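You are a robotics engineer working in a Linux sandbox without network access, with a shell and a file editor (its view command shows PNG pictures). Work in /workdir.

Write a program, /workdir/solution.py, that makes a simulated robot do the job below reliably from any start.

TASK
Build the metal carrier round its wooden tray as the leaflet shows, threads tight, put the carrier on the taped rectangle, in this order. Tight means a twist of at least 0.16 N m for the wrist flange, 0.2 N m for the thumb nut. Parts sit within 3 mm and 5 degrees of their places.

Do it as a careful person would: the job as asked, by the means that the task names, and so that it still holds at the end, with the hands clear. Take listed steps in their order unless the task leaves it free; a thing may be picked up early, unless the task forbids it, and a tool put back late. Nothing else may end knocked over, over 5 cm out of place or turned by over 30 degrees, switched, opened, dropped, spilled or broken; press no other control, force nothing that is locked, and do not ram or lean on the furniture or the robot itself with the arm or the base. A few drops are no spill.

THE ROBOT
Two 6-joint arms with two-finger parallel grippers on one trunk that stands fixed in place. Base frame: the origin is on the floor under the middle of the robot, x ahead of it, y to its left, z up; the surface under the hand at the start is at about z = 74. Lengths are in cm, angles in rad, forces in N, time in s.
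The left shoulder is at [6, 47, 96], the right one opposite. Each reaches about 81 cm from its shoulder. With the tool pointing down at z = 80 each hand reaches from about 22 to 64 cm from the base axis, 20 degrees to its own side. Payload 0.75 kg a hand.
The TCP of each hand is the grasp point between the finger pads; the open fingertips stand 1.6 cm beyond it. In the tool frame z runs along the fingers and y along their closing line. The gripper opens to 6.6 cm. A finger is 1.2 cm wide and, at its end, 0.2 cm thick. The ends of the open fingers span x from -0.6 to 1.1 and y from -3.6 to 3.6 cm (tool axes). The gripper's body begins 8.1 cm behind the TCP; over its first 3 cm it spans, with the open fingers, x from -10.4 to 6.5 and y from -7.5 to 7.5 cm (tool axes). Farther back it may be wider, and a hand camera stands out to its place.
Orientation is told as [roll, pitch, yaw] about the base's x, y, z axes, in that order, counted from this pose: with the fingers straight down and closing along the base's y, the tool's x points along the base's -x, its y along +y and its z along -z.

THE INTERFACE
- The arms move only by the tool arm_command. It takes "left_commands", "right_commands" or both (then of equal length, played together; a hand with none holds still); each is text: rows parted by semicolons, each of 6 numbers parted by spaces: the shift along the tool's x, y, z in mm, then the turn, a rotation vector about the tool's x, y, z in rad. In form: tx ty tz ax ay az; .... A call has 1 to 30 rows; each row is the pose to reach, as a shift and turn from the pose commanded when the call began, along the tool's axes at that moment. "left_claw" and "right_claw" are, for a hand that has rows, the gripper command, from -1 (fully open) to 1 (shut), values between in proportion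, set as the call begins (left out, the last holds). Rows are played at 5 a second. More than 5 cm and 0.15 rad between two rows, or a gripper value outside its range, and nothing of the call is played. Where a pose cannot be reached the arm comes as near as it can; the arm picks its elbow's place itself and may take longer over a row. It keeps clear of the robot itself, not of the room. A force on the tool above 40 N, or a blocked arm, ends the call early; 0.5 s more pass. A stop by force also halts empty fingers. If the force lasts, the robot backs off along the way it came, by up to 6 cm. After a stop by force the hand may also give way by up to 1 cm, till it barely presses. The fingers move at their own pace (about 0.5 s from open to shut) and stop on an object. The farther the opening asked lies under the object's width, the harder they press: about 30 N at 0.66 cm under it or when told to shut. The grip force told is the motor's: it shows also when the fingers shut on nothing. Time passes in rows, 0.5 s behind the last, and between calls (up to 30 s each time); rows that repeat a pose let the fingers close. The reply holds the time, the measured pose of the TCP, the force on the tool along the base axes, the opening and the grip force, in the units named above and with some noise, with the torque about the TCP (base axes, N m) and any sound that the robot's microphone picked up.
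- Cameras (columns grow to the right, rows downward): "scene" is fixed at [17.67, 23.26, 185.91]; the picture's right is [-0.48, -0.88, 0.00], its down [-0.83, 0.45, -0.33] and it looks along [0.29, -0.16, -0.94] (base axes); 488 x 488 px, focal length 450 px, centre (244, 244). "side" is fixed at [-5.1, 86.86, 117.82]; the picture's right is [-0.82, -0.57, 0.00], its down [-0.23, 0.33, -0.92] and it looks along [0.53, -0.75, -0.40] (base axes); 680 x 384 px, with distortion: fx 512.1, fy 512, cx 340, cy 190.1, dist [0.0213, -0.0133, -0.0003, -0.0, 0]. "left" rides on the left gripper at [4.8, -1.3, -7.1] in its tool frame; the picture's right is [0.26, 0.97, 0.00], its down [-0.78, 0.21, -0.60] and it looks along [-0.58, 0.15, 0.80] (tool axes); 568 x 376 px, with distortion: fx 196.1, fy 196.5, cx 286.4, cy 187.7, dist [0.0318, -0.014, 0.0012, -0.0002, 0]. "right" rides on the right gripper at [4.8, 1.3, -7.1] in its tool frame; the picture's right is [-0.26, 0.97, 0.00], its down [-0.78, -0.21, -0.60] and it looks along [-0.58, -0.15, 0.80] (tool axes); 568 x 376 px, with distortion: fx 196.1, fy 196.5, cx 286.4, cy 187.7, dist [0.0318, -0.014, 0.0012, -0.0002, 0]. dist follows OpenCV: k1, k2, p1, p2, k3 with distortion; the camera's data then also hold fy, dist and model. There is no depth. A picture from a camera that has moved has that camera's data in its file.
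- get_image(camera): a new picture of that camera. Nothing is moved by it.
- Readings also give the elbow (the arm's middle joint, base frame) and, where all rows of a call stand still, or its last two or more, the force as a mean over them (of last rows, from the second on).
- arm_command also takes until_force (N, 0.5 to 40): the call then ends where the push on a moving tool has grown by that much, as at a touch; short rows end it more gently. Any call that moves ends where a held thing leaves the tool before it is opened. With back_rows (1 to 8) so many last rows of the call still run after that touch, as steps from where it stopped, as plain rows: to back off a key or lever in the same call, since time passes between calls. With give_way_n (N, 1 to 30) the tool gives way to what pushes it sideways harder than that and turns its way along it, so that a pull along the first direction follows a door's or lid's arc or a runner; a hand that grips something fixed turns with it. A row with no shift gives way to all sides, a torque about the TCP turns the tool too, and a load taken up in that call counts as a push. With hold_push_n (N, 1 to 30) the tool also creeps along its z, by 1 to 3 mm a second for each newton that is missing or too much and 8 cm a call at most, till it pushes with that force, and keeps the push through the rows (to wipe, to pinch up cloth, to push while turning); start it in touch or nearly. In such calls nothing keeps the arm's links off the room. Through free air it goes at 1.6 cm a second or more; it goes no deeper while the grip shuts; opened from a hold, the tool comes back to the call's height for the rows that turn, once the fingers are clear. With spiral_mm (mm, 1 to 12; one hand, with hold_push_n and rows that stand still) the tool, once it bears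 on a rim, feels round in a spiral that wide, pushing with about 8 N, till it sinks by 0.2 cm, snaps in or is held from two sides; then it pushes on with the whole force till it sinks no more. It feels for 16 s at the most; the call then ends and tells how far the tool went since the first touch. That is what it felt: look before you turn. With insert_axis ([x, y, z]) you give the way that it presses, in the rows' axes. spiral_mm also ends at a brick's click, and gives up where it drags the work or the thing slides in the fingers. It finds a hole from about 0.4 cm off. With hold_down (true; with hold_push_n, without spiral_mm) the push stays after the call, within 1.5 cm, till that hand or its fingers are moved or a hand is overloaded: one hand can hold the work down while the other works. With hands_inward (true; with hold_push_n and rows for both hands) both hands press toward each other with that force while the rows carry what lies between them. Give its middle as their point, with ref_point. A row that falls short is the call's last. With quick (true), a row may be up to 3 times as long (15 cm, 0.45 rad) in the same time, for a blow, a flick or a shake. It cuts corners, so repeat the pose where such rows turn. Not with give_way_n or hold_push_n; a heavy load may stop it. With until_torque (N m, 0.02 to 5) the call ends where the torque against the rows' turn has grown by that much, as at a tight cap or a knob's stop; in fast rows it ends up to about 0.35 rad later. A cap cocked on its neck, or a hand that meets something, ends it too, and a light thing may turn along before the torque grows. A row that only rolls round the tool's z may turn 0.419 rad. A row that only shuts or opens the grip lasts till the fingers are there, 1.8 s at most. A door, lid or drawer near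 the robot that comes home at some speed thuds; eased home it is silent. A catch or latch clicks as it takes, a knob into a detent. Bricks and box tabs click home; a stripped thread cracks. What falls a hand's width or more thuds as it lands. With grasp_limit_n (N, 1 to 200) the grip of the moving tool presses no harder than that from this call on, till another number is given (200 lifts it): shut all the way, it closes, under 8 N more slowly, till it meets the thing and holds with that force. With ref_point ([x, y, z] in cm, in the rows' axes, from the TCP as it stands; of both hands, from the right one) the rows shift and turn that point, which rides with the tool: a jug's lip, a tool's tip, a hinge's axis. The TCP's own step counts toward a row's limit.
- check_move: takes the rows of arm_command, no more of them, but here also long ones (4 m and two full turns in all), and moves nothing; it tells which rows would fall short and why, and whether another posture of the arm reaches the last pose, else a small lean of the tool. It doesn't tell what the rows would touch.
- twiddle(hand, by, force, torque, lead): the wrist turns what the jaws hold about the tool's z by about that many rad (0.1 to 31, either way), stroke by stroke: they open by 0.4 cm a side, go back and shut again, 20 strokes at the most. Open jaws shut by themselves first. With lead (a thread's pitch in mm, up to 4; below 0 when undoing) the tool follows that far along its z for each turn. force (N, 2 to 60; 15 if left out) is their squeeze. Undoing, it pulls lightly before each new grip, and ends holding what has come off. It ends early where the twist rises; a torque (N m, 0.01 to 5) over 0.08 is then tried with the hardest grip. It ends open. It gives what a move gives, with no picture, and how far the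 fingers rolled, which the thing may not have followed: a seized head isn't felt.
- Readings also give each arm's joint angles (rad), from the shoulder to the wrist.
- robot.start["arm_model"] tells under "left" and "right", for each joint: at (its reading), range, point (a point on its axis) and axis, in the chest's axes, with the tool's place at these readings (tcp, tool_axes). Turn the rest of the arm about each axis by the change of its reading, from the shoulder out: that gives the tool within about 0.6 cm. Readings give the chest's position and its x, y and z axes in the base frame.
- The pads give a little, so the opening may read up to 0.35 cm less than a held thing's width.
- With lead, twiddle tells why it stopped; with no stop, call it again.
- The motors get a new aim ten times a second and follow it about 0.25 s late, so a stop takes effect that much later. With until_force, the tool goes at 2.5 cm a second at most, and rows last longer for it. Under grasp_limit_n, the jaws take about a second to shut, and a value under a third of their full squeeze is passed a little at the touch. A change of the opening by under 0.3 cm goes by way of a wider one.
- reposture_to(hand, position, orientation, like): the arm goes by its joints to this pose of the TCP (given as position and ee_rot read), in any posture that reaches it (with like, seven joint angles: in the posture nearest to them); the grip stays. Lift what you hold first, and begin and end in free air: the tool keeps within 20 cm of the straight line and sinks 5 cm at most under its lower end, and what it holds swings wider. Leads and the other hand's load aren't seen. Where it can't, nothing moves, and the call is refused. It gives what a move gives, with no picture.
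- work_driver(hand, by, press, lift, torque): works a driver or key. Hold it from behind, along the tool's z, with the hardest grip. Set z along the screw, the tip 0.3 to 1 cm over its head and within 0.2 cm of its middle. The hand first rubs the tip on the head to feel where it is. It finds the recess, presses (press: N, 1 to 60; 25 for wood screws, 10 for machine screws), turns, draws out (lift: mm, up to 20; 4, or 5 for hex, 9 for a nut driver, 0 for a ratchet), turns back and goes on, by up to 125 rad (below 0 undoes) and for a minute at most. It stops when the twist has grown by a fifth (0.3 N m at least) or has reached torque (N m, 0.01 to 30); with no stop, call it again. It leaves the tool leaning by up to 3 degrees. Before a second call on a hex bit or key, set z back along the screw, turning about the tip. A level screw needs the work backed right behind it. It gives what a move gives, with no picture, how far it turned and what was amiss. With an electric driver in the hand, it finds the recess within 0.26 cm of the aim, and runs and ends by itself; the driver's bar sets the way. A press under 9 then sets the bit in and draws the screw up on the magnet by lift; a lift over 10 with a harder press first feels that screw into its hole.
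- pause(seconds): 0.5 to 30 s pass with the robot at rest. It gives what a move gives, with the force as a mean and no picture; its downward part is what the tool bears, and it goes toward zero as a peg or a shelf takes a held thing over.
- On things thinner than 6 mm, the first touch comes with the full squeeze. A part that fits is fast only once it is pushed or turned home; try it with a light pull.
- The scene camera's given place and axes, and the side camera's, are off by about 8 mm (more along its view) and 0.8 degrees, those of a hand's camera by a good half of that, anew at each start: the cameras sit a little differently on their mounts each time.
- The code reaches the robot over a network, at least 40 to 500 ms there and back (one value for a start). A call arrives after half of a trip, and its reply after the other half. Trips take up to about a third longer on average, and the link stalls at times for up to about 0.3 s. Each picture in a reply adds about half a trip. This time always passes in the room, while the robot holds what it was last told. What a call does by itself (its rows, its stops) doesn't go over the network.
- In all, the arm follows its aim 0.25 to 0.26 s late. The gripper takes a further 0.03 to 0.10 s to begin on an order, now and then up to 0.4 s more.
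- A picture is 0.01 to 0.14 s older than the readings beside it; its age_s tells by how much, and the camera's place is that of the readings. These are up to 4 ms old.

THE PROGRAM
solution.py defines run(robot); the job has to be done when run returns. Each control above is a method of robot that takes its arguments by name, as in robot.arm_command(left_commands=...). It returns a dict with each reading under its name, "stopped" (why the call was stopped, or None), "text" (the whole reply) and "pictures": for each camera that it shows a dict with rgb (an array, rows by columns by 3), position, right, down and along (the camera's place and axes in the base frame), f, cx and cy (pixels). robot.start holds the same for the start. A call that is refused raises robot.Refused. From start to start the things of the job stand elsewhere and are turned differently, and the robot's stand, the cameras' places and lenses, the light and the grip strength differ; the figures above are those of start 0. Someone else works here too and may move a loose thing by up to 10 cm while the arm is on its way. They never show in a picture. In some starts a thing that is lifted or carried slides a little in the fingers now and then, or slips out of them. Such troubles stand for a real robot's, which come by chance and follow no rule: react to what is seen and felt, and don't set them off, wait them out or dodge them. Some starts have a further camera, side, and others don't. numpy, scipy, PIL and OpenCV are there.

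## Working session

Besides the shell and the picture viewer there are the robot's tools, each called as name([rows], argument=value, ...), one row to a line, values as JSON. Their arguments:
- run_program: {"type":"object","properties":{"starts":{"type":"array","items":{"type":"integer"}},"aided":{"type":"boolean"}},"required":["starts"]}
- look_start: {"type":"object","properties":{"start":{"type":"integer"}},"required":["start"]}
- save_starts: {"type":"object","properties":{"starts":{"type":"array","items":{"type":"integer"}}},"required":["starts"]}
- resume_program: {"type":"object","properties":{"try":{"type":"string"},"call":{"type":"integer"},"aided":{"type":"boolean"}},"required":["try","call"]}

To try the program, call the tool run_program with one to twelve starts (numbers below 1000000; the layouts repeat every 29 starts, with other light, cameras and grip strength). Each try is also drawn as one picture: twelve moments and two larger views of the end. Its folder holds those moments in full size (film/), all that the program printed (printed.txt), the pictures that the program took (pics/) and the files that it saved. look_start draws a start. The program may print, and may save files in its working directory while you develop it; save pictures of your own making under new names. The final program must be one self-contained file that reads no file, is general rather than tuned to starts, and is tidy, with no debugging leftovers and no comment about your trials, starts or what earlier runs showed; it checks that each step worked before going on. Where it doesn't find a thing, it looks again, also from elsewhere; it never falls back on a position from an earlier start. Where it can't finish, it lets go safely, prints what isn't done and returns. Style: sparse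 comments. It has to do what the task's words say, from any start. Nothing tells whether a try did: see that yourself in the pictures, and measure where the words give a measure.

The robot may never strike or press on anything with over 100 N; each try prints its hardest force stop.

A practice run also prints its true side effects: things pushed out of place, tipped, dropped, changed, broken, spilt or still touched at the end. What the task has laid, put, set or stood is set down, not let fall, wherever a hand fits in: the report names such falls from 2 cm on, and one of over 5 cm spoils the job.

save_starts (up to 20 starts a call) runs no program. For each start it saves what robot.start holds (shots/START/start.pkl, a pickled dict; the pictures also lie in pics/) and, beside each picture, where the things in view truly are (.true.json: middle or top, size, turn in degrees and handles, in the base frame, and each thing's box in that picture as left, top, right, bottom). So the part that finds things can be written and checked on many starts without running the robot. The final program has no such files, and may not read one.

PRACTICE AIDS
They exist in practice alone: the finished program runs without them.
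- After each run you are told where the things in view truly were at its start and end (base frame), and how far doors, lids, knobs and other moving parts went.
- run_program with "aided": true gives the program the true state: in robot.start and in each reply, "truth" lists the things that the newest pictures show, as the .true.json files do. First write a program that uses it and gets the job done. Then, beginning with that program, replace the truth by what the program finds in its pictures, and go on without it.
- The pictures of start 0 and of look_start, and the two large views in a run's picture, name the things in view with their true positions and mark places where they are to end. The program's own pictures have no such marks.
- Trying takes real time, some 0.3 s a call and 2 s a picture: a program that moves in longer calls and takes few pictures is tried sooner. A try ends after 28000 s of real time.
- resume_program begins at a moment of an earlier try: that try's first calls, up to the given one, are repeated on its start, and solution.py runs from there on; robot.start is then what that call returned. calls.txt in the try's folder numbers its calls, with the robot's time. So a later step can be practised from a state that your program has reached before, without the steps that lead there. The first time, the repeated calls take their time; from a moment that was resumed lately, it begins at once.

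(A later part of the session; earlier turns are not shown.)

```bash
cd /workdir && cat src/a_geom.py src/b_shape.py src/d_vision.py
```

```text
"""Builds the cartridge carrier as its leaflet shows and puts it on the taped rectangle."""
import itertools

import cv2
import numpy as np
from scipy.spatial import ConvexHull

TABLE = 74.0
EX, EY, EZ = np.eye(3)
I3 = np.eye(3)
DOWN = np.diag([-1.0, 1.0, -1.0])
HANDS = ("left", "right")
norm = np.linalg.norm


def vec(*a):
    return np.array(a, float)


def unit(v):
    return v / (norm(v, axis=-1, keepdims=True) + 1e-12)


def exp(w):
    return cv2.Rodrigues(np.asarray(w, float).reshape(3, 1))[0]


def log(R):
    w = 0.5 * vec(R[2, 1] - R[1, 2], R[0, 2] - R[2, 0], R[1, 0] - R[0, 1])
    s, c = norm(w), 0.5 * (np.trace(R) - 1)
    if s < 1e-6:
        return w if c > 0 else cv2.Rodrigues(np.ascontiguousarray(R))[0].ravel()
    return w * np.arctan2(s, c) / s


def skew(v):
    return np.array([[0, -v[2], v[1]], [v[2], 0, -v[0]], [-v[1], v[0], 0]])


def Rx(a):
    return exp(a * EX)


def Ry(a):
    return exp(a * EY)


def Rz(a):
    return exp(a * EZ)


def wrap(a, period=2 * np.pi):
    return (a + period / 2) % period - period / 2


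def between(a, b):
    """The smallest turn that takes direction a to b."""
    n = np.cross(a, b)
    return exp(unit(n) * np.arctan2(norm(n), a @ b))


class Pose:
    def __init__(self, p=(0, 0, 0), R=I3):
        self.p, self.R = np.array(p, float), np.array(R, float)

    def __matmul__(self, o):
        return Pose(self.p + self.R @ o.p, self.R @ o.R)

    def __call__(self, pts):
        return np.asarray(pts, float) @ self.R.T + self.p

    @property
    def inv(self):
        return Pose(-self.R.T @ self.p, self.R.T)

    @property
    def yaw(self):
        return np.arctan2(self.R[1, 0], self.R[0, 0])

    def shifted(self, d):
        return Pose(self.p + d, self.R)

    def nudged(self, x):
        """Shifted by x[:3] and turned about its own origin by x[3:], in the outer axes."""
        return Pose(self.p + x[:3], exp(x[3:]) @ self.R)

    def minus(self, o):
        return np.r_[self.p - o.p, log(self.R @ o.R.T)]

    def towards(self, o, t):
        return self.nudged(t * o.minus(self))


def flat(x, y, yaw=0.0, z=TABLE):
    return Pose((x, y, z), Rz(yaw))


SHOULDER = {"left": vec(6, 47, 96), "right": vec(6, -47, 96)}
SIGN = {"left": -1, "right": 1}
UPPER, CRANK, FORE, WRIST = 30.59, 0.196, 30.0, 19.98


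def chain(hand, q):
    """Tool pose, and each joint's axis and place, for six joint angles."""
    s, o = SIGN[hand], SHOULDER[hand]
    R1 = Rz(s * q[0])
    R2 = R1 @ Ry(q[1] + CRANK)
    elbow = o + UPPER * R2[:, 2]
    R3 = R2 @ Ry(q[2] - CRANK)
    wrist = elbow + FORE * R3[:, 2]
    R4 = R3 @ Rz(s * q[3])
    R5 = R4 @ Ry(q[4])
    R6 = R5 @ Rz(s * q[5])
    axes = np.array([s * EZ, R1[:, 1], R1[:, 1], s * R3[:, 2], R4[:, 1], s * R5[:, 2]])
    return Pose(wrist + WRIST * R6[:, 2], R6), axes, np.array([o, o, elbow, wrist, wrist, wrist])


def stretch(hand, T):
    return norm(T.p - WRIST * T.R[:, 2] - SHOULDER[hand])


def joints(hand, T):
    s = SIGN[hand]
    w = T.p - WRIST * T.R[:, 2] - SHOULDER[hand]
    bend = np.arccos(np.clip((w @ w - UPPER ** 2 - FORE ** 2) / (2 * UPPER * FORE), -1, 1))
    az = np.arctan2(w[1], w[0])
    up = np.arctan2(np.hypot(w[0], w[1]), w[2]) - np.arctan2(FORE * np.sin(bend), UPPER + FORE * np.cos(bend))
    M = (Rz(az) @ Ry(up + bend)).T @ T.R
    return vec(s * az, up - CRANK, bend + CRANK, s * np.arctan2(M[1, 2], M[0, 2]),
               np.arccos(np.clip(M[2, 2], -1, 1)), s * np.arctan2(M[2, 1], -M[2, 0]))


class Shape:
    """A rigid thing as convex solids, with the edges that a camera can see of it."""
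    FACES = 12

    def __init__(self):
        self.lines, self.cones, self.solids, self.corners = [], [], [], []
        self.cache = {}

    def line(self, a, b, w=1.0, n1=(0, 0, 0), n2=(0, 0, 0)):
        self.lines.append(np.r_[a, b, n1, n2, w].astype(float))
        return self

    def loop(self, pts, w=1.0, normal=(0, 0, 0)):
        for a, b in zip(pts, np.roll(pts, -1, 0)):
            self.line(a, b, w, normal, normal)
        return self

    def ring(self, c, r, w=1.0, axis=EZ, one_sided=True, n=20):
        return self.loop(self.circle(c, r / np.cos(np.pi / n) ** 0.5, axis, n), w, axis * one_sided)

    @staticmethod
    def circle(c, r, axis, n):
        u = unit(np.cross(axis, EY if abs(axis[1]) < 0.9 else EX))
        t = np.arange(n)[:, None] * 2 * np.pi / n
        return np.asarray(c, float) + r * (np.cos(t) * u + np.sin(t) * np.cross(axis, u))

    def solid(self, pts, w=0.0):
        pts = np.asarray(pts, float)
        eq = ConvexHull(pts).equations
        eq = eq[np.unique(eq.round(4) + 0.0, axis=0, return_index=True)[1]]
        self.solids.append(np.vstack([eq, np.tile([0, 0, 0, -1.0], (self.FACES - len(eq), 1))]))
        self.corners.append(pts)
        on = np.abs(pts @ eq[:, :3].T + eq[:, 3]) < 1e-3
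        for i, j in itertools.combinations(range(len(pts)), 2) if w else ():
            both = np.flatnonzero(on[i] & on[j])
            if len(both) == 2:
                self.line(pts[i], pts[j], w, eq[both[0], :3], eq[both[1], :3])
        return self

    def box(self, x, y, z, w=1.0):
        return self.solid(list(itertools.product(x, y, z)), w)

    def cone(self, a, b, ra, rb=None, w=1.0, ends=(1, 1)):
        a, b, rb = vec(*a), vec(*b), ra if rb is None else rb
        axis = unit(b - a)
        self.solid(np.vstack([self.circle(a, ra * 0.98, axis, 10), self.circle(b, rb * 0.98, axis, 10)]))
        if w:
            self.cones.append((a, b, ra, rb, w))
        for c, r, e in ((a, ra, ends[0]), (b, rb, ends[1])):
            if e:
                self.ring(c, r, e, axis, False)
        return self

    def edges(self, eye, step):
        """Points, directions and weights of the edges that face the eye."""
        if step not in self.cache:
            out = [np.zeros((0, 13))]
            for L in self.lines:
                d = L[3:6] - L[:3]
                n = max(1, int(round(norm(d) / step)))
                t = (np.arange(n)[:, None] + 0.5) / n
                rest = np.r_[unit(d), L[6:12], L[12] * min(1.0, norm(d) / n / step)]
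                out.append(np.hstack([L[:3] + t * d, np.tile(rest, (n, 1))]))
            self.cache[step] = np.vstack(out)
        E = self.cache[step]
        view = unit(eye - E[:, :3])
        f1, f2 = np.sum(view * E[:, 6:9], 1), np.sum(view * E[:, 9:12], 1)
        keep = np.maximum(f1, f2) >= 0
        w = E[:, 12] * np.where(np.minimum(f1, f2) > 0, np.where(np.abs(f1 - f2) > 1e-9, 0.6, 1), 1)
        out = [np.c_[E[keep, :6], w[keep]]]
        for a, b, ra, rb, w in self.cones:
            axis, length = unit(b - a), norm(b - a)
            along = (eye - a) @ axis
            off = eye - a - along * axis
            c = (ra + (rb - ra) * along / length) / (norm(off) + 1e-9)
            if abs(c) < 0.95:
                n = max(1, int(round(length / step)))
                t = (np.arange(n)[:, None] + 0.5) / n
                for s in (-1, 1):
                    r = c * unit(off) + s * np.sqrt(1 - c * c) * np.cross(axis, unit(off))
                    d = b + rb * r - a - ra * r
                    out.append(np.hstack([a + ra * r + t * d, np.tile(np.r_[unit(d), w], (n, 1))]))
        return np.vstack(out)

    def hides(self, eye, pts, margin=0.0):
        """Which points lie behind or inside this shape, seen from the eye."""
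        if not self.solids or not len(pts):
            return np.zeros(len(pts), bool)
        if "planes" not in self.cache:
            self.cache["planes"] = np.array(self.solids)
        S = self.cache["planes"]
        at_eye = S[:, :, :3] @ eye + S[:, :, 3] - margin
        rate = (S[:, :, :3].reshape(-1, 3) @ (pts - eye).T).reshape(len(S), self.FACES, -1)
        rate = np.where(np.abs(rate) < 1e-9, 1e-9, rate)
        t = -at_eye[:, :, None] / rate
        enter = np.where(rate < 0, t, 0).max(1)
        leave = np.where(rate > 0, t, 1).min(1)
        return (np.minimum(leave, 1) > enter).any(0)


class View:
    """A picture with its lens; its pose has x to the right, y down and z along the view."""

    def __init__(self, pic):
        self.rgb = np.asarray(pic["rgb"])
        u, _, vt = np.linalg.svd(np.c_[pic["right"], pic["down"], pic["along"]])
        self.told = Pose(pic["position"], u @ vt)
        self.f = vec(pic["f"], pic.get("fy", pic["f"]))
        self.c = vec(pic["cx"], pic["cy"]) - 0.5
        self.dist = np.array(pic.get("dist", np.zeros(5)), float)
        self.size = vec(*self.rgb.shape[1::-1])
        x = cv2.GaussianBlur(self.rgb.astype(np.float32), (0, 0), 0.7)
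        r, g, b = cv2.split(x)
        total = r + g + b + 40
        self.feat = cv2.merge([np.sqrt(total / 3) / 5, 4 * (2 * g - r - b) / total, 2.5 * (r - b) / total])
        self.maps = {}

    def project(self, P):
        x, y = (P[..., i] / np.maximum(P[..., 2], 0.5) for i in (0, 1))
        k1, k2, p1, p2, _ = self.dist
        r2 = np.minimum(x * x + y * y, 3.5)
        k = 1 + k1 * r2 + k2 * r2 * r2
        return np.stack([x * k + 2 * p1 * x * y + p2 * (r2 + 2 * x * x),
                         y * k + p1 * (r2 + 2 * y * y) + 2 * p2 * x * y], -1) * self.f + self.c

    def ray(self, uv):
        uv = np.asarray(uv, float)
        d = np.concatenate([(uv - self.c) / self.f, np.ones(uv.shape[:-1] + (1,))], -1)
        for _ in range(6):
            d[..., :2] += (uv - self.project(d)) / self.f
        return d

    def inside(self, uv, border=3):
        return np.all((uv > border) & (uv < self.size - 1 - border), -1)

    def sample(self, image, uv):
        shape = uv.shape[:-1]
        m = uv.reshape(shape[0], -1, 2).astype(np.float32)
        out = cv2.remap(image, m[..., 0], m[..., 1], cv2.INTER_LINEAR, borderMode=cv2.BORDER_REPLICATE)
        return out.reshape(shape + image.shape[2:])

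    def oriented(self, spread):
        """For 12 directions, how much of an edge with that normal lies near each pixel."""
        if "raw" not in self.maps:
            gx, gy = (cv2.Sobel(self.feat, cv2.CV_32F, i, 1 - i, ksize=3) / 8 for i in (1, 0))
            xx, xy, yy = (gx * gx).sum(2), (gx * gy).sum(2), (gy * gy).sum(2)
            size, angle = np.sqrt(xx + yy), 0.5 * np.arctan2(2 * xy, xx - yy)
            power = size ** 2 / (size ** 2 + 0.05 ** 2)
            self.maps["raw"] = [power * np.cos(angle - k * np.pi / 12) ** 16 for k in range(12)]
        if spread not in self.maps:
            k = cv2.getStructuringElement(cv2.MORPH_ELLIPSE, (2 * int(spread / 2) + 1,) * 2)
            self.maps[spread] = np.array([cv2.GaussianBlur(cv2.dilate(m.astype(np.float32), k), (0, 0), 0.5 * spread)
                                          for m in self.maps["raw"]])
        return self.maps[spread]


def visible(view, shape, rel, others=(), px=4.0):
    """Edge points of a shape at pose rel in the camera's frame that nothing hides: place, direction, weight."""
    eye = rel.inv.p
    step = 0.1 * 1.5 ** round(np.log(max(px * norm(rel.p) / view.f[0], 0.1) / 0.1) / np.log(1.5))
    E = shape.edges(eye, round(step, 3))
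    P = rel(E[:, :3])
    E = E[(P[:, 2] > 2) & view.inside(view.project(P))]
    E = E[~shape.hides(eye, E[:, :3], -0.02)]
    for other, at, margin in others:
        T = at.inv @ rel
        E = E[~other.hides(at.inv.p, T(E[:, :3]), margin)]
    return E


def normals(view, E, rel):
    P = rel(E[:, :3])
    uv = view.project(P)
    t = (view.project(P + 0.01 * E[:, 3:6] @ rel.R.T) - uv) / 0.01
    w = E[:, 6] * np.minimum(norm(t, axis=1) * P[:, 2] / view.f[0], 1)
    t = unit(t)
    return P, uv, np.c_[-t[:, 1], t[:, 0]], w


def profiles(view, uv, n, reach):
    """Edge peaks along each normal: their offsets in px and their strengths."""
    s = np.arange(-reach - 1, reach + 1.01, 0.5)
    t = np.c_[n[:, 1], -n[:, 0]]
    grid = uv[:, None, None] + s[None, :, None, None] * n[:, None, None] + vec(-1.5, 0, 1.5)[:, None] * t[:, None, None]
    F = view.sample(view.feat, grid).mean(2)
    g = norm(F[:, 2:] - F[:, :-2], axis=2)
    a, b, c = g[:, :-2], g[:, 1:-1], g[:, 2:]
    peak = (b >= a) & (b > c)
    off = s[2:-2] + 0.25 * np.where(peak, (a - c) / np.minimum(a - 2 * b + c, -1e-9), 0)
    return off, peak * b ** 2 / (b ** 2 + 0.05 ** 2) * (0.5 + np.minimum(b, 0.4) / 0.8)


def pixel_jacobian(view, P, n):
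    """Change of each point's offset along its normal with a shift of the point in the camera's frame."""
    uv = view.project(P)
    return np.stack([np.sum((view.project(P + 0.01 * e) - uv) * n, 1) / 0.01 for e in I3], 1)


def matches(view, E, rel, sigma):
    """Soft matches to edges: residuals (px), weights, Jacobian by rel.nudged, and the share matched."""
    P, uv, n, w = normals(view, E, rel)
    off, power = profiles(view, uv, n, int(2.5 * sigma + 1))
    p = power * np.exp(-0.5 * (off / sigma) ** 2)
    total = p.sum(1)
    r = (p * off).sum(1) / (total + 1e-9)
    g = pixel_jacobian(view, P, n)
    share = w @ np.minimum(p.max(1) / 0.5, 1) / (w.sum() + 1e-9)
    return r, w * total / (total + 0.12), np.c_[g, np.cross(P - rel.p, g)], share
```

```bash
cd /workdir && cat dev.py ba.py pm.py tr.py mont.py
```

```text
import pickle,json,sys,glob
exec(''.join(open(f).read() for f in sorted(glob.glob('/workdir/src/[a-e]_*.py'))))
from mont import mont,lab
np.set_printoptions(precision=3,suppress=True,linewidth=200)
def draw(view,items,s=3,crop=None,others=(),col=(0,0,255)):
    im=cv2.resize(view.rgb[:,:,::-1],None,fx=s,fy=s,interpolation=cv2.INTER_CUBIC); allv=[]
    for sh,rel in items:
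        E=visible(view,sh,rel,[(a,b,-0.02) for a,b in items if b is not rel]+list(others),px=2.5)
        uv=(view.project(rel(E[:,:3]))+.5)*s-.5; allv.append(uv)
        for u in uv: cv2.circle(im,(int(u[0]*8),int(u[1]*8)),6,col,-1,cv2.LINE_AA,3)
    if crop=='auto':
        uv=np.vstack(allv); a=np.maximum(uv.min(0)-10*s,0).astype(int); b=(uv.max(0)+10*s).astype(int); im=im[a[1]:b[1],a[0]:b[0]]
    elif crop: im=im[crop[1]*s:crop[3]*s,crop[0]*s:crop[2]*s]
    return im
def rectify(view,rel,xr,yr,z,ppc=40,axes=(0,1,2),grid=True):
    xs=np.arange(xr[0],xr[1],1/ppc); ys=np.arange(yr[1],yr[0],-1/ppc)
    P=np.zeros((len(ys),len(xs),3)); P[...,axes[0]]=xs; P[...,axes[1]]=ys[:,None]; P[...,axes[2]]=z
    uv=view.project(rel(P)).astype(np.float32)
    im=cv2.remap(np.ascontiguousarray(view.rgb[:,:,::-1]),uv[...,0],uv[...,1],cv2.INTER_CUBIC)
    if grid:
      for x in range(int(np.ceil(xr[0])),int(xr[1])+1):
        u=int(round((x-xr[0])*ppc)); cv2.putText(im,str(x),(u-6,12),0,.4,(0,255,255),1)
        for y in range(int(np.ceil(yr[0])),int(yr[1])+1):
            v=int(round((yr[1]-y)*ppc)); cv2.drawMarker(im,(u,v),(255,0,255),0,5)
      for y in range(int(np.ceil(yr[0])),int(yr[1])+1): cv2.putText(im,str(y),(0,int((yr[1]-y)*ppc)+4),0,.4,(0,255,255),1)
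    return im
def tpose(t):
    T=flat(*t.get('centre',t.get('top'))[:2],np.radians(t['yaw']))
    return T@Pose((0,.7,0)) if t['name']=='carrier' else T
def pnp(view,rel,pts,uv):
    from scipy.optimize import least_squares
    r=least_squares(lambda x:np.r_[(view.project(rel.nudged(x)(pts))-uv).ravel(),x*1e-3],np.zeros(6)); print('pnp',r.fun[:-6])
    return rel.nudged(r.x)
from dev import *
def fmask(P,cam):
    m=np.median([p['rgb'].max(2) for p in P if p['cam']==cam],0)<55
    m=cv2.morphologyEx(m.astype(np.uint8),cv2.MORPH_OPEN,np.ones((3,3)))
    return cv2.dilate(m,np.ones((9,9),np.uint8))>0
def vis(v,sh,rel,px=4,others=()):
    E=visible(v,sh,rel,others,px); uv=v.project(rel(E[:,:3])).round().astype(int)
    return E[~v.mask[uv[:,1],uv[:,0]]] if hasattr(v,'mask') else E
def coarse(v,sh,rel,R=26,spread=4,rolls=(-9,-6,-3,0,3,6,9)):
    best=(-1,rel)
    M=v.oriented(spread); E=vis(v,sh,rel,6)
    for roll in np.radians(rolls):
      for sc in(0.95,1,1.05):
        r2=Pose(rel.p*sc,exp(unit(rel.p)*roll)@rel.R)
        P,uv,n,w=normals(v,E,r2)
        k=np.round(np.arctan2(n[:,1],n[:,0])*12/np.pi).astype(int)%12
        g=np.arange(-R,R+1,2); d=np.stack(np.meshgrid(g,g),-1).reshape(-1,2)
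        q=np.clip(np.round(uv[None]+d[:,None]).astype(int),0,(v.size-1).astype(int))
        S=M[k[None],q[...,1],q[...,0]]@w/w.sum(); i=S.argmax()
        if S[i]>best[0]:
            c=uv.mean(0); best=(S[i],Pose(R=between(unit(v.ray(c)),unit(v.ray(c+d[i]))))@r2)
    return best[1]
def refine(v,sh,rel,sig=(5,4,3,2,1.5,1,1,1),prior=(1.5,.1)):
    r0=rel; W=np.diag([1/prior[0]**2]*3+[1/prior[1]**2]*3)
    for s in sig:
        E=vis(v,sh,rel); r,w,J,share=matches(v,E,rel,s); w=w/s**2*.3
        rel=rel.nudged(np.linalg.solve(J.T@(J*w[:,None])+W,J.T@(w*r)-W@rel.minus(r0)))
    return rel,share
def skel(sh,eye,ref=None):
    pass
def bundle(views,rels,make,D,free,sig=(2,1.5,1,1,1),sd=0.3,px=2.5,prior=None):
    D0=dict(D); D=dict(D); rels=list(rels); n=len(free); r0=list(rels)
    for s in sig:
        sh=make(D); shs=[make({**D,k:D[k]+1e-3}) for k in free]
        H=np.zeros((n+6*len(views),)*2); b=np.zeros(len(H)); rms=[]
        for i,(v,rel) in enumerate(zip(views,rels)):
            E=vis(v,sh,rel,px); r,w,J,share=matches(v,E,rel,s); w=w/s**2*.5
            eye=rel.inv.p; from scipy.spatial import cKDTree
            step=round(0.1*1.5**round(np.log(max(px*norm(rel.p)/v.f[0],0.1)/0.1)/np.log(1.5)),3)
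            A=np.zeros((len(E),len(H))); A[:,n+6*i:n+6*i+6]=J
            for j,s2 in enumerate(shs):
                E2=s2.edges(eye,step); dd,ix=cKDTree(np.c_[E2[:,:3],E2[:,3:6]*.02]).query(np.c_[E[:,:3],E[:,3:6]*.02])
                d=(E2[ix,:3]-E[:,:3])/1e-3; d[dd>0.005]=0
                A[:,j]=np.sum(J[:,:3]*(d@rel.R.T),1)
            H+=A.T@(A*w[:,None]); b+=A.T@(w*r); rms.append((np.sqrt(w@r**2/w.sum()),share))
            pr=np.array([1.]*3+[100.]*3) if prior is None else np.array([1/prior[0]**2]*3+[1/prior[1]**2]*3)
            sl=slice(n+6*i,n+6*i+6); H[sl,sl]+=np.diag(pr); b[sl]-=pr*rel.minus(r0[i])
        for j,k in enumerate(free): H[j,j]+=1/sd**2; b[j]+=(D0[k]-D[k])/sd**2
        x=np.linalg.solve(H,b)
        for j,k in enumerate(free): D[k]+=x[j]
        rels=[r.nudged(x[n+6*i:n+6*i+6]) for i,r in enumerate(rels)]
    C=np.sqrt(np.diag(np.linalg.inv(H)))
    print(' '.join('%s=%.3f(%.0f)'%(k,D[k],C[j]*1000) for j,k in enumerate(free))); print(np.array(rms).T)
    return D,rels
def load(run,idx):
    P=pickle.load(open(f'runs/{run}/data.pkl','rb'))['pics']; M={}
    V=[]
    for i in idx:
        v=View(P[i]); c=P[i]['cam']
        if c not in M: M[c]=fmask(P,c)
        v.mask=M[c]; v.pic=P[i]; V.append(v)
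    return V
from ba import *
from types import SimpleNamespace as NS
CD=dict(ox=10.7,oy=9.35,wx=5.55,wy=7.85,t=.3,tabx=4,taby=10.8,tabz=.6,stx=3,sty=9.05,sty2=9.35,stz=1.1,py=4.4,px=13.6,hx=12.9,hy=3.9,hz=5.4,hr=.6,
 rod=9.6,rr=.27,rz=17.8,thz=15.6,thr=.3,sx=8.15,so=.55,si=.25,so2=.7,si2=.4,sy0=4.5,sy1=6.95,sy2=7.1,sz=2.3)
CD.update(ox=10.6,oy=9.37,wx=5.55,wy=7.85,tabz=.65,sty=9.1,stz=1.35,py=4.45,hy=3.8,hr=.56,rod=9.7,rr=.29,thr=.28,sx=8.1,so=.62,si=.22,so2=.6,si2=.38,sy0=4.6,sy1=7,sz=2.35)
def slab(S,x,y,t):
    S.loop([(x[0],y[0],t),(x[1],y[0],t),(x[1],y[1],t),(x[0],y[1],t)])
def carrier(D):
    d=NS(**D); S=Shape()
    for s in(-1,1):
        slab(S,(s*d.wx,s*d.ox),(-d.oy,d.oy),d.t); slab(S,(-d.wx,d.wx),(s*d.wy,s*d.oy),d.t)
        slab(S,(s*d.ox,s*d.px),(-d.py,d.py),d.t); S.box((-d.stx,d.stx),(s*d.sty,s*d.sty2),(d.t,d.stz))
        S.cone((s*d.rod,0,d.t),(s*d.rod,0,d.thz),d.rr,ends=(.5,0)); S.cone((s*d.rod,0,d.thz),(s*d.rod,0,d.rz-.2),d.thr,ends=(.5,0))
        S.cone((s*d.rod,0,d.rz-.2),(s*d.rod,0,d.rz),d.thr,.2,ends=(0,1))
        S.cone((s*d.hx,-d.hy+.8,d.hz),(s*d.hx,d.hy-.8,d.hz),d.hr,ends=(0,0))
        for u in(-1,1):
            S.cone((s*d.hx,u*d.hy,.8),(s*d.hx,u*d.hy,d.hz-.8),d.hr,ends=(0,0))
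            for k in(-1,1):
                S.solid([(s*d.sx+k*x,u*y,z) for x,z in((d.si,d.t),(d.so,d.t),(d.si2,d.sz),(d.so2,d.sz)) for y in(d.sy0,d.sy1)],1)
    S.box((-d.tabx,d.tabx),(-d.taby,-d.oy),(0,d.tabz))
    return S
HD=dict(lx=10.8,ly=2.,t=.5,hole=9.7,hr=.35,bx=3.8,by=1.7,bz=3.5,k0=4.7,k1=7.,ky=1.5,kz=2.9,nx=5.85,nr=.35,nz=4.3,sr=.3,sz=4.6,hexr=.7,hexz=3.2)
def head(D):
    d=NS(**D); S=Shape()
    S.box((-d.lx,d.lx),(-d.ly,d.ly),(0,d.t),0); S.loop([(x*d.lx,y*d.ly,d.t) for x,y in((1,1),(1,-1),(-1,-1),(-1,1))])
    S.box((-d.bx,d.bx),(-d.by,d.by),(d.t,d.bz)); S.cone((0,0,d.bz),(0,0,d.sz),d.sr,ends=(.5,1))
    for s in(-1,1):
        S.ring((s*d.hole,0,d.t),d.hr,2); S.box((s*d.k0,s*d.k1),(-d.ky,d.ky),(d.t,d.kz))
        S.cone((s*d.nx,0,d.hexz),(s*d.nx,0,d.nz),d.nr); S.ring((s*d.nx,0,d.hexz),d.hexr)
    return S
TD=dict(x=7.3,y=8.9,z=2.2,wall=.3,fl=.4,rz=.9,pitch=3.4,rw=.5,rx=6.8,e0=8.)
TD.update(wall=.36,fl=.55,rz=1.,rw=.52,e0=7.9)
def tray(D):
    d=NS(**D); S=Shape()
    S.box((-d.x,d.x),(-d.y,d.y),(0,d.fl),0)
    sq=lambda x,y,z:[(a*x,b*y,z) for a,b in((1,1),(1,-1),(-1,-1),(-1,1))]
    S.loop(sq(d.x,d.y,d.z)); S.loop(sq(d.x-d.wall,d.y-d.wall,d.z)); S.loop(sq(d.x,d.y,0))
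    for s in(-1,1):
        S.box((s*d.x,s*(d.x-d.wall)),(-d.y,d.y),(0,d.z),0); S.box((-d.x,d.x),(s*d.y,s*(d.y-d.wall)),(0,d.z),0)
        for k in(.5,1.5):
            y=s*k*d.pitch; S.box((-d.rx,d.rx),(y-d.rw,y+d.rw),(d.fl,d.rz))
        S.box((-d.rx,d.rx),(s*d.e0,s*(d.y-d.wall)),(d.fl,d.rz))
    return S
FD=dict(zt=1.5,xa=.93,xb=0.,y0=-.05,sl=.107,xc=-2.2,xh=.3,zh=-.2,xg=-1.55,xk=1.05,zk=-4.3,ox=2.,oy=2.,y1=.05,xn=2.)
def fingers(D,w=6.6):
    d=NS(**D); S=Shape()
    for s in(-1,1):
        f=lambda x,z,o=0:(x,s*(w/2+d.y0+d.sl*(1.5-z)+o),z)
        S.line(f(d.xa,d.zt),f(d.xb,d.zt),2); S.line(f(d.xb,d.zt),f(d.xc,-4.5))
        S.line(f(d.xh,d.zh),f(d.xg,-5),.6); S.line(f(d.xh,d.zh),f(d.xk,d.zk),.6)
        a=vec(*f(d.xa,d.zt,d.y1)); b=vec(*f(d.ox,-4,d.oy)); S.line(a,a+.7*(b-a))
    return S
import json,glob
def truth(s):
    out=[]
    for f in sorted(glob.glob(f'shots/{s}/pics/*.true.json')):
        for t in json.load(open(f))['things']:
            k=(t['name'],tuple(t.get('centre',t.get('top'))))
            if not any(k==(o['name'],tuple(o.get('centre',o.get('top')))) for o in out): out.append(t)
    return out
if __name__=='__main__':
  import pickle
  for s in range(31):
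    T=truth(s)
    def f(n,y=True):
        return ' '.join('(%.0f,%.0f%s)'%(*t.get('centre',t.get('top'))[:2],(' %d'%t['yaw']) if y else '') for t in T if n in t['name'])
    c=[t for t in T if 'cartr' in t['name']]
    print(s,'C',f('carrier'),'T',f('tray'),'ca',len(c),'(%.0f,%.0f)'%(sum(t['centre'][0] for t in c)/len(c),sum(t['centre'][1] for t in c)/len(c)),set(t['yaw'] for t in c),'P',f('plate'),'H',f('head'),'N',f('nut',0),'F',f('flange',0),'B',f('coupler',0),'R',f('rect'), [t['foot_top_z'][0] for t in T if t['name']=='carrier'])
  print(set((t['name'],tuple(t['size'])) for s in range(40) for t in truth(s)))
import pickle,cv2,numpy as np,sys
def mont(ims,cols,out='v/a.png',s=1):
    ims=[cv2.resize(i,None,fx=s,fy=s,interpolation=cv2.INTER_CUBIC) if s!=1 else i for i in ims]
    H=max(i.shape[0] for i in ims);W=max(i.shape[1] for i in ims)
    ims=[cv2.copyMakeBorder(i,0,H-i.shape[0],0,W-i.shape[1],0) for i in ims]
    while len(ims)%cols: ims.append(ims[0]*0)
    cv2.imwrite(out,np.vstack([np.hstack(ims[i:i+cols]) for i in range(0,len(ims),cols)]))
def lab(im,t):
    im=np.ascontiguousarray(im); cv2.putText(im,str(t),(3,14),0,0.5,(0,255,255),1); return im
```

```bash
cd /workdir && cat src/base0.py src/ex_lib.py src/explore2.py cal1.py cal2.py fcal.py; ls runs/004_start6 shots/0 shots/0/pics
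```

```text
import numpy as np, time, pickle
from scipy.spatial.transform import Rotation as Rot
np.set_printoptions(precision=3,suppress=True,linewidth=200)
R0=np.diag([-1.,1,-1])
def rot(rpy): return Rot.from_euler('xyz',rpy).as_matrix()@R0
def rv(w): return Rot.from_rotvec(w).as_matrix()
def logr(R): return Rot.from_matrix(R).as_rotvec()
def Rz(a): return rv([0,0,a])
def Ry(a): return rv([0,a,0])
def Rx(a): return rv([a,0,0])
L1=30.59; A1=0.196; L2=30.; L3=19.98
SH={'left':np.array([6,47,96.]),'right':np.array([6,-47,96.])}
def fk(h,q):
    s=-1 if h=='left' else 1
    R=Rz(s*q[0])@Ry(q[1]+A1); e=SH[h]+R@[0,0,L1]
    R=R@Ry(q[3]-A1); w=e+R@[0,0,L2]
    R=R@Rz(s*q[4])@Ry(q[5])@Rz(s*q[6])
    return w+R@[0,0,L3],R
def ik(h,p,R):
    s=-1 if h=='left' else 1
    w=p-R[:,2]*L3-SH[h]; d=np.linalg.norm(w)
    if d>L1+L2-0.01: return None
    a=np.arctan2(w[1],w[0]); bend=np.arccos((d*d-L1*L1-L2*L2)/(2*L1*L2))
    up=np.arctan2(np.hypot(w[0],w[1]),w[2])-np.arctan2(L2*np.sin(bend),L1+L2*np.cos(bend))
    M=(Rz(a)@Ry(up+bend)).T@R
    q5=np.arctan2(M[1,2],M[0,2]); q6=np.arccos(np.clip(M[2,2],-1,1)); q7=np.arctan2(M[2,1],-M[2,0])
    return np.array([s*a,up-A1,0,bend+A1,s*q5,q6,s*q7])
def reach(h,p,R): return np.linalg.norm(p-R[:,2]*L3-SH[h])
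def tilted(yaw,tilt,az):
    return rv(tilt*np.array([np.sin(az),-np.cos(az),0]))@Rz(yaw)@R0
class Bot:
    def __init__(s,robot):
        s.robot=robot; s.r=robot.start; s.log=[]; s.pics=[]
        s.cmd={h:s.meas(h) for h in SH}
    def meas(s,h): return np.array(s.r[h+'_position']),rot(s.r[h+'_ee_rot'])
    def rows(s,h,poses,**k):
        p0,r0=s.cmd[h]
        txt=';'.join(' '.join('%.4f'%x for x in [*(r0.T@(p-p0)*10),*logr(r0.T@R)]) for p,R in poses)
        s.r=s.robot.arm_command(**{h+'_commands':txt},**k)
        s.cmd[h]=poses[-1]
        if 'now the measured' in s.r['text'] or 'out of reach' in s.r['text']:
            s.cmd[h]=s.meas(h); print('STOP',[l for l in s.r['text'].split('\n') if 'stopped' in l or 'reach' in l])
        s.log.append((h,poses[-1],k,{a:b for a,b in s.r.items() if a not in('pictures',)}))
        return s.r
    def go(s,h,p,R,step=3.,**k):
        p0,r0=s.cmd[h]; p=np.array(p,float); w=logr(r0.T@R)
        n=int(max(np.linalg.norm(p-p0)/step,np.linalg.norm(w)/0.12))+1
        P=[(p0+(p-p0)*i/n,r0@rv(w*i/n)) for i in range(1,n+1)]
        worst=max(reach(h,*x) for x in P)
        if worst>58: print('skip far',p,worst); return None
        for i in range(0,n,30): r=s.rows(h,P[i:i+30],**k)
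        return r
    def shot(s,c,tag=''):
        r=s.robot.get_image(camera=c); p=dict(r['pictures'][c]); p['tag']=tag; p['cam']=c; p['truth']=r.get('truth'); p['read']={a:b for a,b in s.r.items() if a not in('pictures','truth')}
        s.pics.append(p); return p
    def save(s):
        pickle.dump({'log':s.log,'pics':s.pics},open('data.pkl','wb'))
def grid(x0,x1,y0,y1,z0,z1,d=1.5):
    g=[np.linspace(a,b,max(2,int((b-a)/d)+2)) for a,b in((x0,x1),(y0,y1),(z0,z1))]
    return np.stack(np.meshgrid(*g),-1).reshape(-1,3)
HAND=np.vstack([grid(-10.4,6.5,-7.5,7.5,-12,-8.1),grid(-5,5,-5,5,-24,-12),grid(3,7,-3,3,-9,-6)]+
   [grid(-0.6-.35*(1.6-z),1.1+.35*(1.6-z),*sorted([s*3.3,s*(3.6+.3*(1.6-z))]),z,z+.01) for z in np.linspace(-8,1.6,8) for s in(-1,1)])
def boxes(T):
    B=[]
    for t in T:
        if 'centre' not in t: continue
        c=np.array(t['centre']); R=Rz(np.radians(t['yaw'])); s=np.array(t['size'])
        if 'cartr' in t['name']: s=np.array([2,13.6,2.6])
        if t['name']=='carrier':
            B.append((np.r_[c[:2],75.2],R,np.array([27,20.2,2.6])/2))
            for k in(-1,1):
                B.append((c+R@[k*9.6,0.5,0],R,np.array([1,1.6,17.8])/2))
                B.append((np.r_[c[:2],77]+R@[k*12.9,0.5,0],R,np.array([1.4,9,6])/2))
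        else: B.append((c,R,s/2))
    return B
def clear(B,p,R):
    P=p+HAND@R.T; m=P[:,2].min()-74
    for c,Q,h in B:
        d=np.abs((P-c)@Q)-h; m=min(m,np.linalg.norm(np.maximum(d,0),axis=1).min())
    return m
def ok(h,p,R):
    q=ik(h,p,R)
    return q is not None and reach(h,p,R)<56.5 and abs(q[6])<2.9 and 0.3<q[5]<2.15 and abs(q[4])<1.5 and q[1]<1.15
def path_ok(b,B,h,p,R,m=1.5):
    p0,r0=b.cmd[h]; w=logr(r0.T@R)
    return all(ok(h,p0+(p-p0)*t,r0@rv(w*t)) and clear(B,p0+(p-p0)*t,r0@rv(w*t))>m for t in np.linspace(0.1,1,12))
def visit(b,B,h,p,R,tag):
    if not ok(h,p,R) or clear(B,p,R)<1.8: return False
    if not path_ok(b,B,h,p,R):
        home=(np.array([34,30 if h=='left' else -30,97.]),R0)
        def up(p,R):
            q=p.copy(); q[2]=max(q[2],96)
            while reach(h,q,R)>56: q[:2]+=0.02*(SH[h][:2]-q[:2])
            return q
        save=b.cmd[h]; good=True
        way=[(up(*save),save[1]),(up(p,R),R),(p,R)]
        for w in way:
            good&=path_ok(b,B,h,*w,1.0); b.cmd[h]=w
        b.cmd[h]=save
        if not good: print('no path',tag); return False
        for w in way[:2]: b.go(h,*w,step=4)
    b.go(h,p,R); b.shot(h,tag); return True
def campose(h,p,R):
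    s=1 if h=='right' else -1
    return p+R@[4.8,s*1.3,-7.1],R@np.array([[-.256*s,.967,0],[-.777,-.206*s,-.596],[-.577,-.152*s,.803]]).T
def run(robot):
    b=Bot(robot); T=robot.start['truth']; B=boxes(T); rng=np.random.default_rng(1)
    get=lambda n:[t for t in T if n in t['name']]
    b.go('left',[30,45,97],R0); b.go('right',[33,-40,97],R0)
    side=robot.start['pictures']['side']; h='left' if side['position'][1]>0 else 'right'
    d=side['along']; print(side['position'],d)
    p=np.array([38,46*(1 if h=='left' else -1),92.]); 
    if h=='left': p[0]=30
    for yaw in(0,.8,1.6,2.4,-.8,-1.6):
        if clear(B,p,Rz(yaw)@R0)>2: b.go(h,p,Rz(yaw)@R0); b.shot('side','body')
    b.go(h,p+[0,0,5],R0)
    for h in SH:
        for c in(-.5,0,.5,1,-1):
            b.rows(h,[b.cmd[h]]*3,**{h+'_claw':c}); b.shot(h,'finger')
    C=np.r_[get('carrier')[0]['centre'][:2],75]; Tr=np.r_[get('tray')[0]['centre'][:2],75]
    for h in('right','left'):
        n=0
        for it in range(20000):
            c=C if h=='right' or rng.random()<.5 else Tr
            az=np.arctan2(*(c-SH[h])[1::-1])
            R=tilted(az+rng.uniform(-2.6,2.6),rng.choice([0,0,rng.uniform(0,.8)]),az+rng.uniform(-1,1))
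            p=c+[rng.uniform(-18,18),rng.uniform(-22,22),rng.uniform(8,24)]
            cp,cR=campose(h,p,R); x=cR.T@(c-cp)
            if x[2]<5 or abs(x[0]/x[2])>.5 or not -.6<x[1]/x[2]<-.1 or np.linalg.norm(x)>34: continue
            if not ok(h,p,R) or clear(B,p,R)<3 or not path_ok(b,B,h,p,R,3): continue
            b.go(h,p,R,step=4); b.shot(h,'cal'); n+=1
            if n==16: break
        if h=='right':
            az=np.arctan2(*(C-SH[h])[1::-1]); R=tilted(az,0,0); p=C+[0,0,21.5]
            while reach(h,p,R)>54: p[:2]-=[.5*np.cos(az),.5*np.sin(az)]
            b.go(h,[b.cmd[h][0][0],b.cmd[h][0][1],max(b.cmd[h][0][2],94)],b.cmd[h][1]); b.go(h,p,R); b.shot(h,'ramp'); q0=ik(h,p,R)
            amp=np.array([.6,1,0,1,1,1,1])*np.array([1,-1,0,1,1,1,1])
            for i,k in enumerate(list(range(1,9))+list(range(7,-9,-1))+list(range(-7,3))):
                b.rows(h,[fk(h,q0+amp*.005*k)])
                if i%3==1: b.shot(h,'ramp')
            for i in range(3):
                b.r=robot.pause(seconds=2); b.log.append((h,b.cmd[h],{'pause':1},dict(b.r)))
            b.go(h,[30,-40,98],R0)
    b.save()
from pm import *
from tr import truth
out={}
for st in(28,4):
    T=truth(st); g=lambda n:[tpose(t) for t in T if n in t['name']][0]
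    run=f'005_start{st}'; P=pickle.load(open(f'runs/{run}/data.pkl','rb'))['pics']
    idx=[i for i,p in enumerate(P) if p['tag'] in('cal','ramp')]
    V=load(run,idx); shs={'carrier':carrier(CD),'tray':tray(TD)}
    out[st]=[]
    for i,v in zip(idx,V):
        def cen(n):
            x=(v.told.inv@g(n)).p; return norm(unit(x)-unit(vec(0,-.35,1)))
        n=min(shs,key=cen) if v.pic['cam']=='left' else 'carrier'; C=g(n); sh=shs[n]
        rel,share=refine(v,sh,coarse(v,sh,v.told.inv@C,R=36))
        E=vis(v,sh,rel); r,w,J,_=matches(v,E,rel,1); H=J.T@(J*w[:,None])
        h=v.pic['cam']; rd=v.pic['read']
        print(st,i,h,v.pic['tag'],n,'%.2f'%share,np.round(np.delete(rd[h+'_joint angles'],2),2),np.round((C@rel.inv).minus(v.told)*[1,1,1,57.3,57.3,57.3],2))
        out[st].append(dict(i=i,h=h,n=n,rel=(rel.p,rel.R),H=H,share=share,told=(v.told.p,v.told.R),C=(C.p,C.R),read=rd,tag=v.pic['tag']))
        v.maps={}
pickle.dump(out,open('v/cal1.pkl','wb'))
from dev import *
from scipy.optimize import least_squares
from scipy.spatial.transform import Rotation as Rot
O=pickle.load(open('v/cal1.pkl','rb'))
def grav(h,q):
    T,ax,pt=chain(h,q)
    ms=[(0.8,(pt[1]+pt[2])/2+0,2),(0.9,pt[2]*.55+pt[3]*.45,3),(0.9,T.p-12*T.R[:,2]-1*T.R[:,0],6)]
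    return np.array([sum(ax[j]@np.cross(c-pt[j],-EZ*m*9.8)/100 for m,c,n in ms if j<n) for j in range(6)])
for st in O:
  for h in HANDS:
    M=[m for m in O[st] if m['h']==h and m['n']=='carrier' and (m['tag']=='cal' or m['i']%4==0)]
    if len(M)<8: continue
    for m in M:
        rd=m['read']; Tm=Pose(rd[h+'_position'],Rot.from_euler('xyz',rd[h+'_ee_rot']).as_matrix()@DOWN); m['q']=joints(h,Tm); m['mount']=Tm.inv@Pose(*m['told']); m['g']=grav(h,m['q'])
    mp=np.array([m['mount'].minus(M[0]['mount']) for m in M]); mount=M[0]['mount'].nudged(mp.mean(0)); print('mount',mount.p,log(mount.R),mp.std(0))
    for name,use in (('offs',0),('offs+grav',1),('+back',2),('+base',3)):
        def res(x,raw=False):
            out=[]
            for m in M:
                q=joints(h,Pose(*m['told'])@mount.inv)
                q=q+x[:6]+(use>0)*x[6:12]*m['g']+(use==2)*x[21:27]*np.tanh(m['g']/.1)
                cam=chain(h,q)[0]@mount.nudged(x[12:18])
                if use==3: cam=Pose(x[21:24]*10,exp(x[24:27]))@cam
                C=Pose(*m['C']).nudged(np.r_[x[18:20],0,0,0,x[20]])
                rel=Pose(*m['rel']); e=(cam.inv@C).minus(rel)
                out.append(e*[1,1,1,57.3,57.3,57.3] if raw else e/np.array([.04,.04,.06,.003,.003,.002]))
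            if raw: return np.array(out)
            return np.r_[np.ravel(out),x[:6]/.05,x[6:12]/.02,x[12:15]/.4,x[15:18]/.008,x[18:20]/.03,x[20]/.005,x[21:27]/.02]
        r=least_squares(res,np.zeros(27)); x=r.x
        print(st,h,name,'cost %.0f'%r.cost,'rms',res(x,1).std(0),'\n   off',np.degrees(x[:6]),'g',np.degrees(x[6:12]),'mount',x[12:15],np.degrees(x[15:18]),x[21:27])
from pm import *
from scipy.spatial.transform import Rotation as Rot
V=[];rels=[];noms=[]
ms={h:[] for h in HANDS}
for s in range(40):
    st=pickle.load(open(f'shots/{s}/start.pkl','rb'))
    for h in HANDS:
        v=View(st['pictures'][h]); T=Pose(st[h+'_position'],Rot.from_euler('xyz',st[h+'_ee_rot']).as_matrix()@DOWN); m=T.inv@v.told
        ms[h].append(np.r_[m.p,log(m.R)]); V.append(v); v.h=h
for h in HANDS: print(h,np.round(np.mean(ms[h],0),4).tolist(),np.std(ms[h],0))
sh=fingers(FD)
from scipy.optimize import least_squares
def fit(v,sh,nom):
    M=v.oriented(4); best=(-1,)
    E=sh.edges(nom.p,.25)
    g=np.arange(-.9,.91,.15); d=np.array(list(itertools.product(g,g,g)))
    P,uv,n,w=normals(v,E,nom.inv); k=np.round(np.arctan2(n[:,1],n[:,0])*12/np.pi).astype(int)%12
    q=np.clip(np.round(v.project((E[None,:,:3]-d[:,None]-nom.p)@nom.R)).astype(int),0,(v.size-1).astype(int))
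    S=M[k[None],q[...,1],q[...,0]]@w/w.sum()-.02*(d**2).sum(1); v.maps={}
    return nom.shifted(d[S.argmax()]).inv
for v in V:
    m=np.mean(ms[v.h],0); nom=Pose(m[:3],exp(m[3:])); noms.append(nom); rels.append(fit(v,sh,nom))
D=FD
for it in range(3):
    D,rels=bundle(V,rels,fingers,D,[k for k in FD if k not in('xn',)],sig=(3,2,1.5,1,1) if it==0 else (1.5,1,1),px=4,prior=(.5,.006))
    e=np.array([r.inv.minus(n) for r,n in zip(rels,noms)]); print(e.mean(0),e.std(0)); print(np.median(e[::2],0),np.median(e[1::2],0))
    rels=[Pose(r.inv.p-e.mean(0)[:3]*[1,0,1],n.R).inv for r,n in zip(rels,noms)]
    for k in('xa','xb','xc','xh','xg','xk','ox'): D[k]-=e.mean(0)[0]
    for k in('zt','zh','zk'): D[k]-=e.mean(0)[2]
print(e[[9,57,8,56]])
sh=fingers(D); g=lambda a:(255*np.clip(a/150.,0,1)**.6).astype(np.uint8)
for v in V: v.rgb=g(v.rgb)
mont([draw(V[i],[(sh,rels[i])],2,(60,100,540,376)) for i in(0,9,22,33)],2)
runs/004_start6:
calls.txt
data.pkl
film
film.png
pics
printed.txt
solution.py

shots/0:
pics
start.pkl

shots/0/pics:
000_left.json
000_left.png
000_left.true.json
000_right.json
000_right.png
000_right.true.json
000_scene.json
000_scene.png
000_scene.true.json
000_side.json
000_side.png
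000_side.true.json
```

View /workdir/start0/pics/000_scene.png

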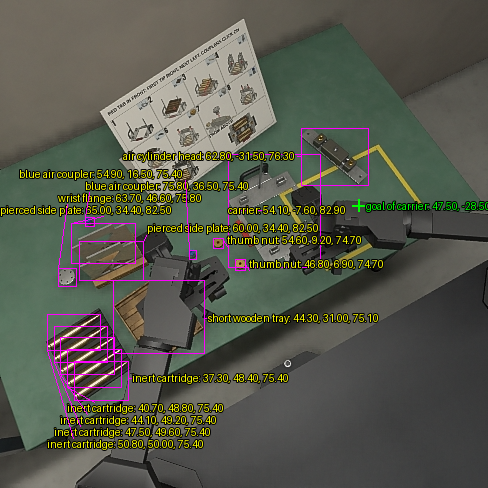

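```bash
cd /workdir && python tr.py
```

```text
0 C (54,-8 -179) T (44,31 -81) ca 5 (44,49) {9.0} P (60,34 -1) (65,34 -1) H (63,-32 17) N (47,7) (55,9) F (64,47) B (76,36) (55,16) R (48,-28 -90) [74.0]
1 C (53,2 6) T (40,26 119) ca 5 (39,47) {6.0} P (66,44 -32) (70,41 -32) H (57,-29 133) N (32,-6) (34,-26) F (62,24) B (66,18) (55,32) R (42,-28 -90) [74.0]
2 C (49,1 -97) T (40,27 -80) ca 5 (41,48) {3.0} P (55,42 5) (60,42 5) H (62,-37 64) N (31,7) (49,-22) F (65,16) B (55,30) (64,-2) R (42,-28 -90) [74.0]
3 C (42,-7 176) T (40,21 -86) ca 5 (37,41) {6.0} P (53,33 7) (58,33 7) H (48,-32 18) N (39,9) (61,-6) F (75,33) B (64,19) (63,-31) R (42,-38 -90) [74.0]
4 C (47,5 -90) T (42,31 -81) ca 5 (42,50) {10.0} P (60,43 12) (65,44 12) H (31,-5 89) N (61,14) (47,-22) F (66,20) B (60,28) (62,-16) R (42,-28 -90) [74.0]
5 C (55,-5 -173) T (45,30 -95) ca 5 (45,49) {-9.0} P (59,44 4) (64,45 4) H (64,-32 32) N (37,1) (46,-25) F (45,14) B (65,30) (65,16) R (48,-28 -90) [74.0]
6 C (43,-11 93) T (34,14 -90) ca 5 (38,32) {-1.0} P (57,27 14) (62,28 14) H (54,-44 117) N (25,3) (34,-32) F (52,10) B (59,-12) (29,-7) R (38,-44 -90) [74.0]
7 C (48,-7 -8) T (39,19 -81) ca 5 (39,39) {-2.0} P (54,31 -1) (59,31 -1) H (72,-37 19) N (28,-6) (46,-38) F (53,13) B (60,16) (64,8) R (42,-38 -90) [74.0]
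8 C (37,-12 91) T (38,15 -85) ca 5 (35,44) {-8.0} P (59,36 -17) (64,34 -17) H (59,-43 61) N (52,2) (44,-30) F (54,18) B (58,-17) (63,15) R (38,-34 -90) [74.0]
9 C (53,-10 -89) T (49,17 -93) ca 5 (44,37) {-8.0} P (60,35 14) (65,36 14) H (65,-46 -2) N (34,-5) (46,-28) F (69,24) B (70,14) (67,-16) R (48,-38 -90) [74.0]
10 C (50,-11 77) T (38,18 -85) ca 5 (36,40) {1.0} P (54,31 -10) (59,30 -10) H (63,-38 159) N (29,-4) (29,-13) F (74,34) B (31,5) (56,10) R (42,-38 -90) [74.0]
11 C (41,-8 -90) T (36,14 -89) ca 5 (33,34) {9.0} P (51,17 -6) (56,17 -6) H (41,-37 39) N (26,-15) (58,-6) F (59,4) B (64,-13) (68,22) R (38,-44 -90) [74.0]
12 C (41,-2 -85) T (35,25 -87) ca 5 (35,42) {2.0} P (55,30 31) (59,33 31) H (60,-34 -74) N (26,6) (24,-11) F (62,17) B (56,14) (65,-16) R (38,-34 -90) [74.0]
13 C (52,-4 -3) T (39,18 -84) ca 5 (40,37) {-2.0} P (54,33 -1) (59,33 -1) H (41,-42 10) N (39,-20) (40,-27) F (60,12) B (61,20) (76,33) R (42,-38 -90) [74.0]
14 C (41,-9 -86) T (38,16 -102) ca 5 (33,41) {0.0} P (55,31 10) (60,31 10) H (38,-40 -121) N (26,-16) (60,-21) F (53,12) B (53,42) (59,18) R (38,-38 -90) [74.0]
15 C (57,-17 -79) T (46,8 -92) ca 5 (40,30) {3.0} P (55,25 8) (60,25 8) H (42,-48 65) N (32,-26) (30,-36) F (37,-15) B (69,11) (61,39) R (42,-44 -90) [74.0]
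16 C (38,-16 -93) T (37,16 -87) ca 5 (36,41) {-7.0} P (52,35 -16) (57,33 -16) H (58,-26 -79) N (24,-14) (56,1) F (58,14) B (70,29) (60,-11) R (38,-38 -90) [74.0]
17 C (40,5 21) T (39,31 -86) ca 5 (40,50) {4.0} P (66,39 32) (70,42 32) H (61,-28 -64) N (57,30) (50,-15) F (67,12) B (61,18) (61,24) R (42,-28 -90) [74.0]
18 C (53,-6 13) T (47,21 -81) ca 5 (40,39) {4.0} P (62,28 18) (67,30 18) H (63,-41 -120) N (32,-9) (53,-24) F (65,11) B (53,37) (31,4) R (42,-38 -90) [74.0]
19 C (45,-39 -10) T (40,14 -93) ca 5 (40,34) {-18.0} P (58,18 -19) (62,16 -19) H (73,-50 60) N (42,-8) (58,-24) F (36,-1) B (52,-21) (52,3) R (42,-44 -90) [74.0]
20 C (43,-4 -87) T (40,24 -99) ca 5 (40,45) {-21.0} P (59,36 17) (64,38 17) H (72,-29 15) N (28,7) (55,-31) F (62,11) B (62,26) (60,6) R (42,-34 -90) [74.0]
21 C (53,-15 92) T (38,14 -82) ca 5 (39,33) {-3.0} P (54,26 3) (59,27 3) H (60,-46 -96) N (41,-42) (33,-12) F (60,6) B (71,29) (66,9) R (42,-44 -90) [74.0]
22 C (44,4 99) T (45,30 -88) ca 5 (42,49) {-10.0} P (63,42 16) (68,44 16) H (65,-33 11) N (30,-16) (54,-23) F (64,30) B (64,10) (67,24) R (42,-28 -90) [74.0]
23 C (46,-6 -89) T (38,19 -80) ca 5 (38,38) {9.0} P (60,20 -18) (65,19 -18) H (47,-39 -106) N (31,-18) (32,-33) F (64,-20) B (61,-10) (65,43) R (42,-38 -90) [74.0]
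24 C (45,-6 -88) T (40,18 -86) ca 5 (38,37) {14.0} P (59,35 5) (64,35 5) H (64,-50 127) N (30,-2) (61,-29) F (64,-12) B (67,16) (58,5) R (42,-38 -90) [74.0]
25 C (49,1 -8) T (42,25 2) ca 5 (40,47) {5.0} P (54,36 6) (59,37 6) H (57,-41 29) N (30,12) (31,1) F (59,53) B (63,24) (30,32) R (42,-28 -90) [74.0]
26 C (46,-6 -133) T (35,21 -94) ca 5 (35,43) {18.0} P (50,34 -4) (54,33 -4) H (52,-45 140) N (66,7) (23,-26) F (56,20) B (63,29) (26,3) R (38,-34 -90) [74.0]
27 C (40,-6 -85) T (34,21 -95) ca 5 (34,44) {4.0} P (50,33 21) (55,34 21) H (57,-42 12) N (23,6) (50,-27) F (60,-13) B (62,-6) (67,36) R (38,-34 -90) [74.0]
28 C (35,-1 -93) T (35,23 -90) ca 5 (36,41) {-1.0} P (50,26 -1) (56,26 -1) H (63,-43 84) N (40,-22) (32,-20) F (76,35) B (63,32) (66,21) R (38,-34 -90) [74.0]
29 C (54,-8 -179) T (44,31 -81) ca 5 (44,49) {9.0} P (60,34 -1) (65,34 -1) H (63,-32 17) N (47,7) (55,9) F (64,47) B (76,36) (55,17) R (48,-28 -90) [74.0]
30 C (53,2 6) T (40,26 119) ca 5 (39,47) {6.0} P (66,44 -32) (70,41 -32) H (57,-29 133) N (32,-6) (34,-26) F (62,24) B (66,18) (55,32) R (42,-28 -90) [74.0]
{('blue air coupler', (1.6, 1.6, 2.9)), ('pierced side plate', (0.4, 13.2, 15.0)), ('short wooden tray', (14.6, 17.8, 2.2)), ('air cylinder head', (21.6, 4.0, 4.6)), ('grooved rubber pad', (14.4, 17.0, 1.1)), ('taped rectangle', (33.0, 25.0)), ('wrist flange', (4.2, 4.2, 3.6)), ('carrier', (27.2, 20.2, 17.8)), ('inert cartridge', (2.0, 2.0, 13.6)), ('thumb nut', (2.6, 2.6, 1.5))}
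```

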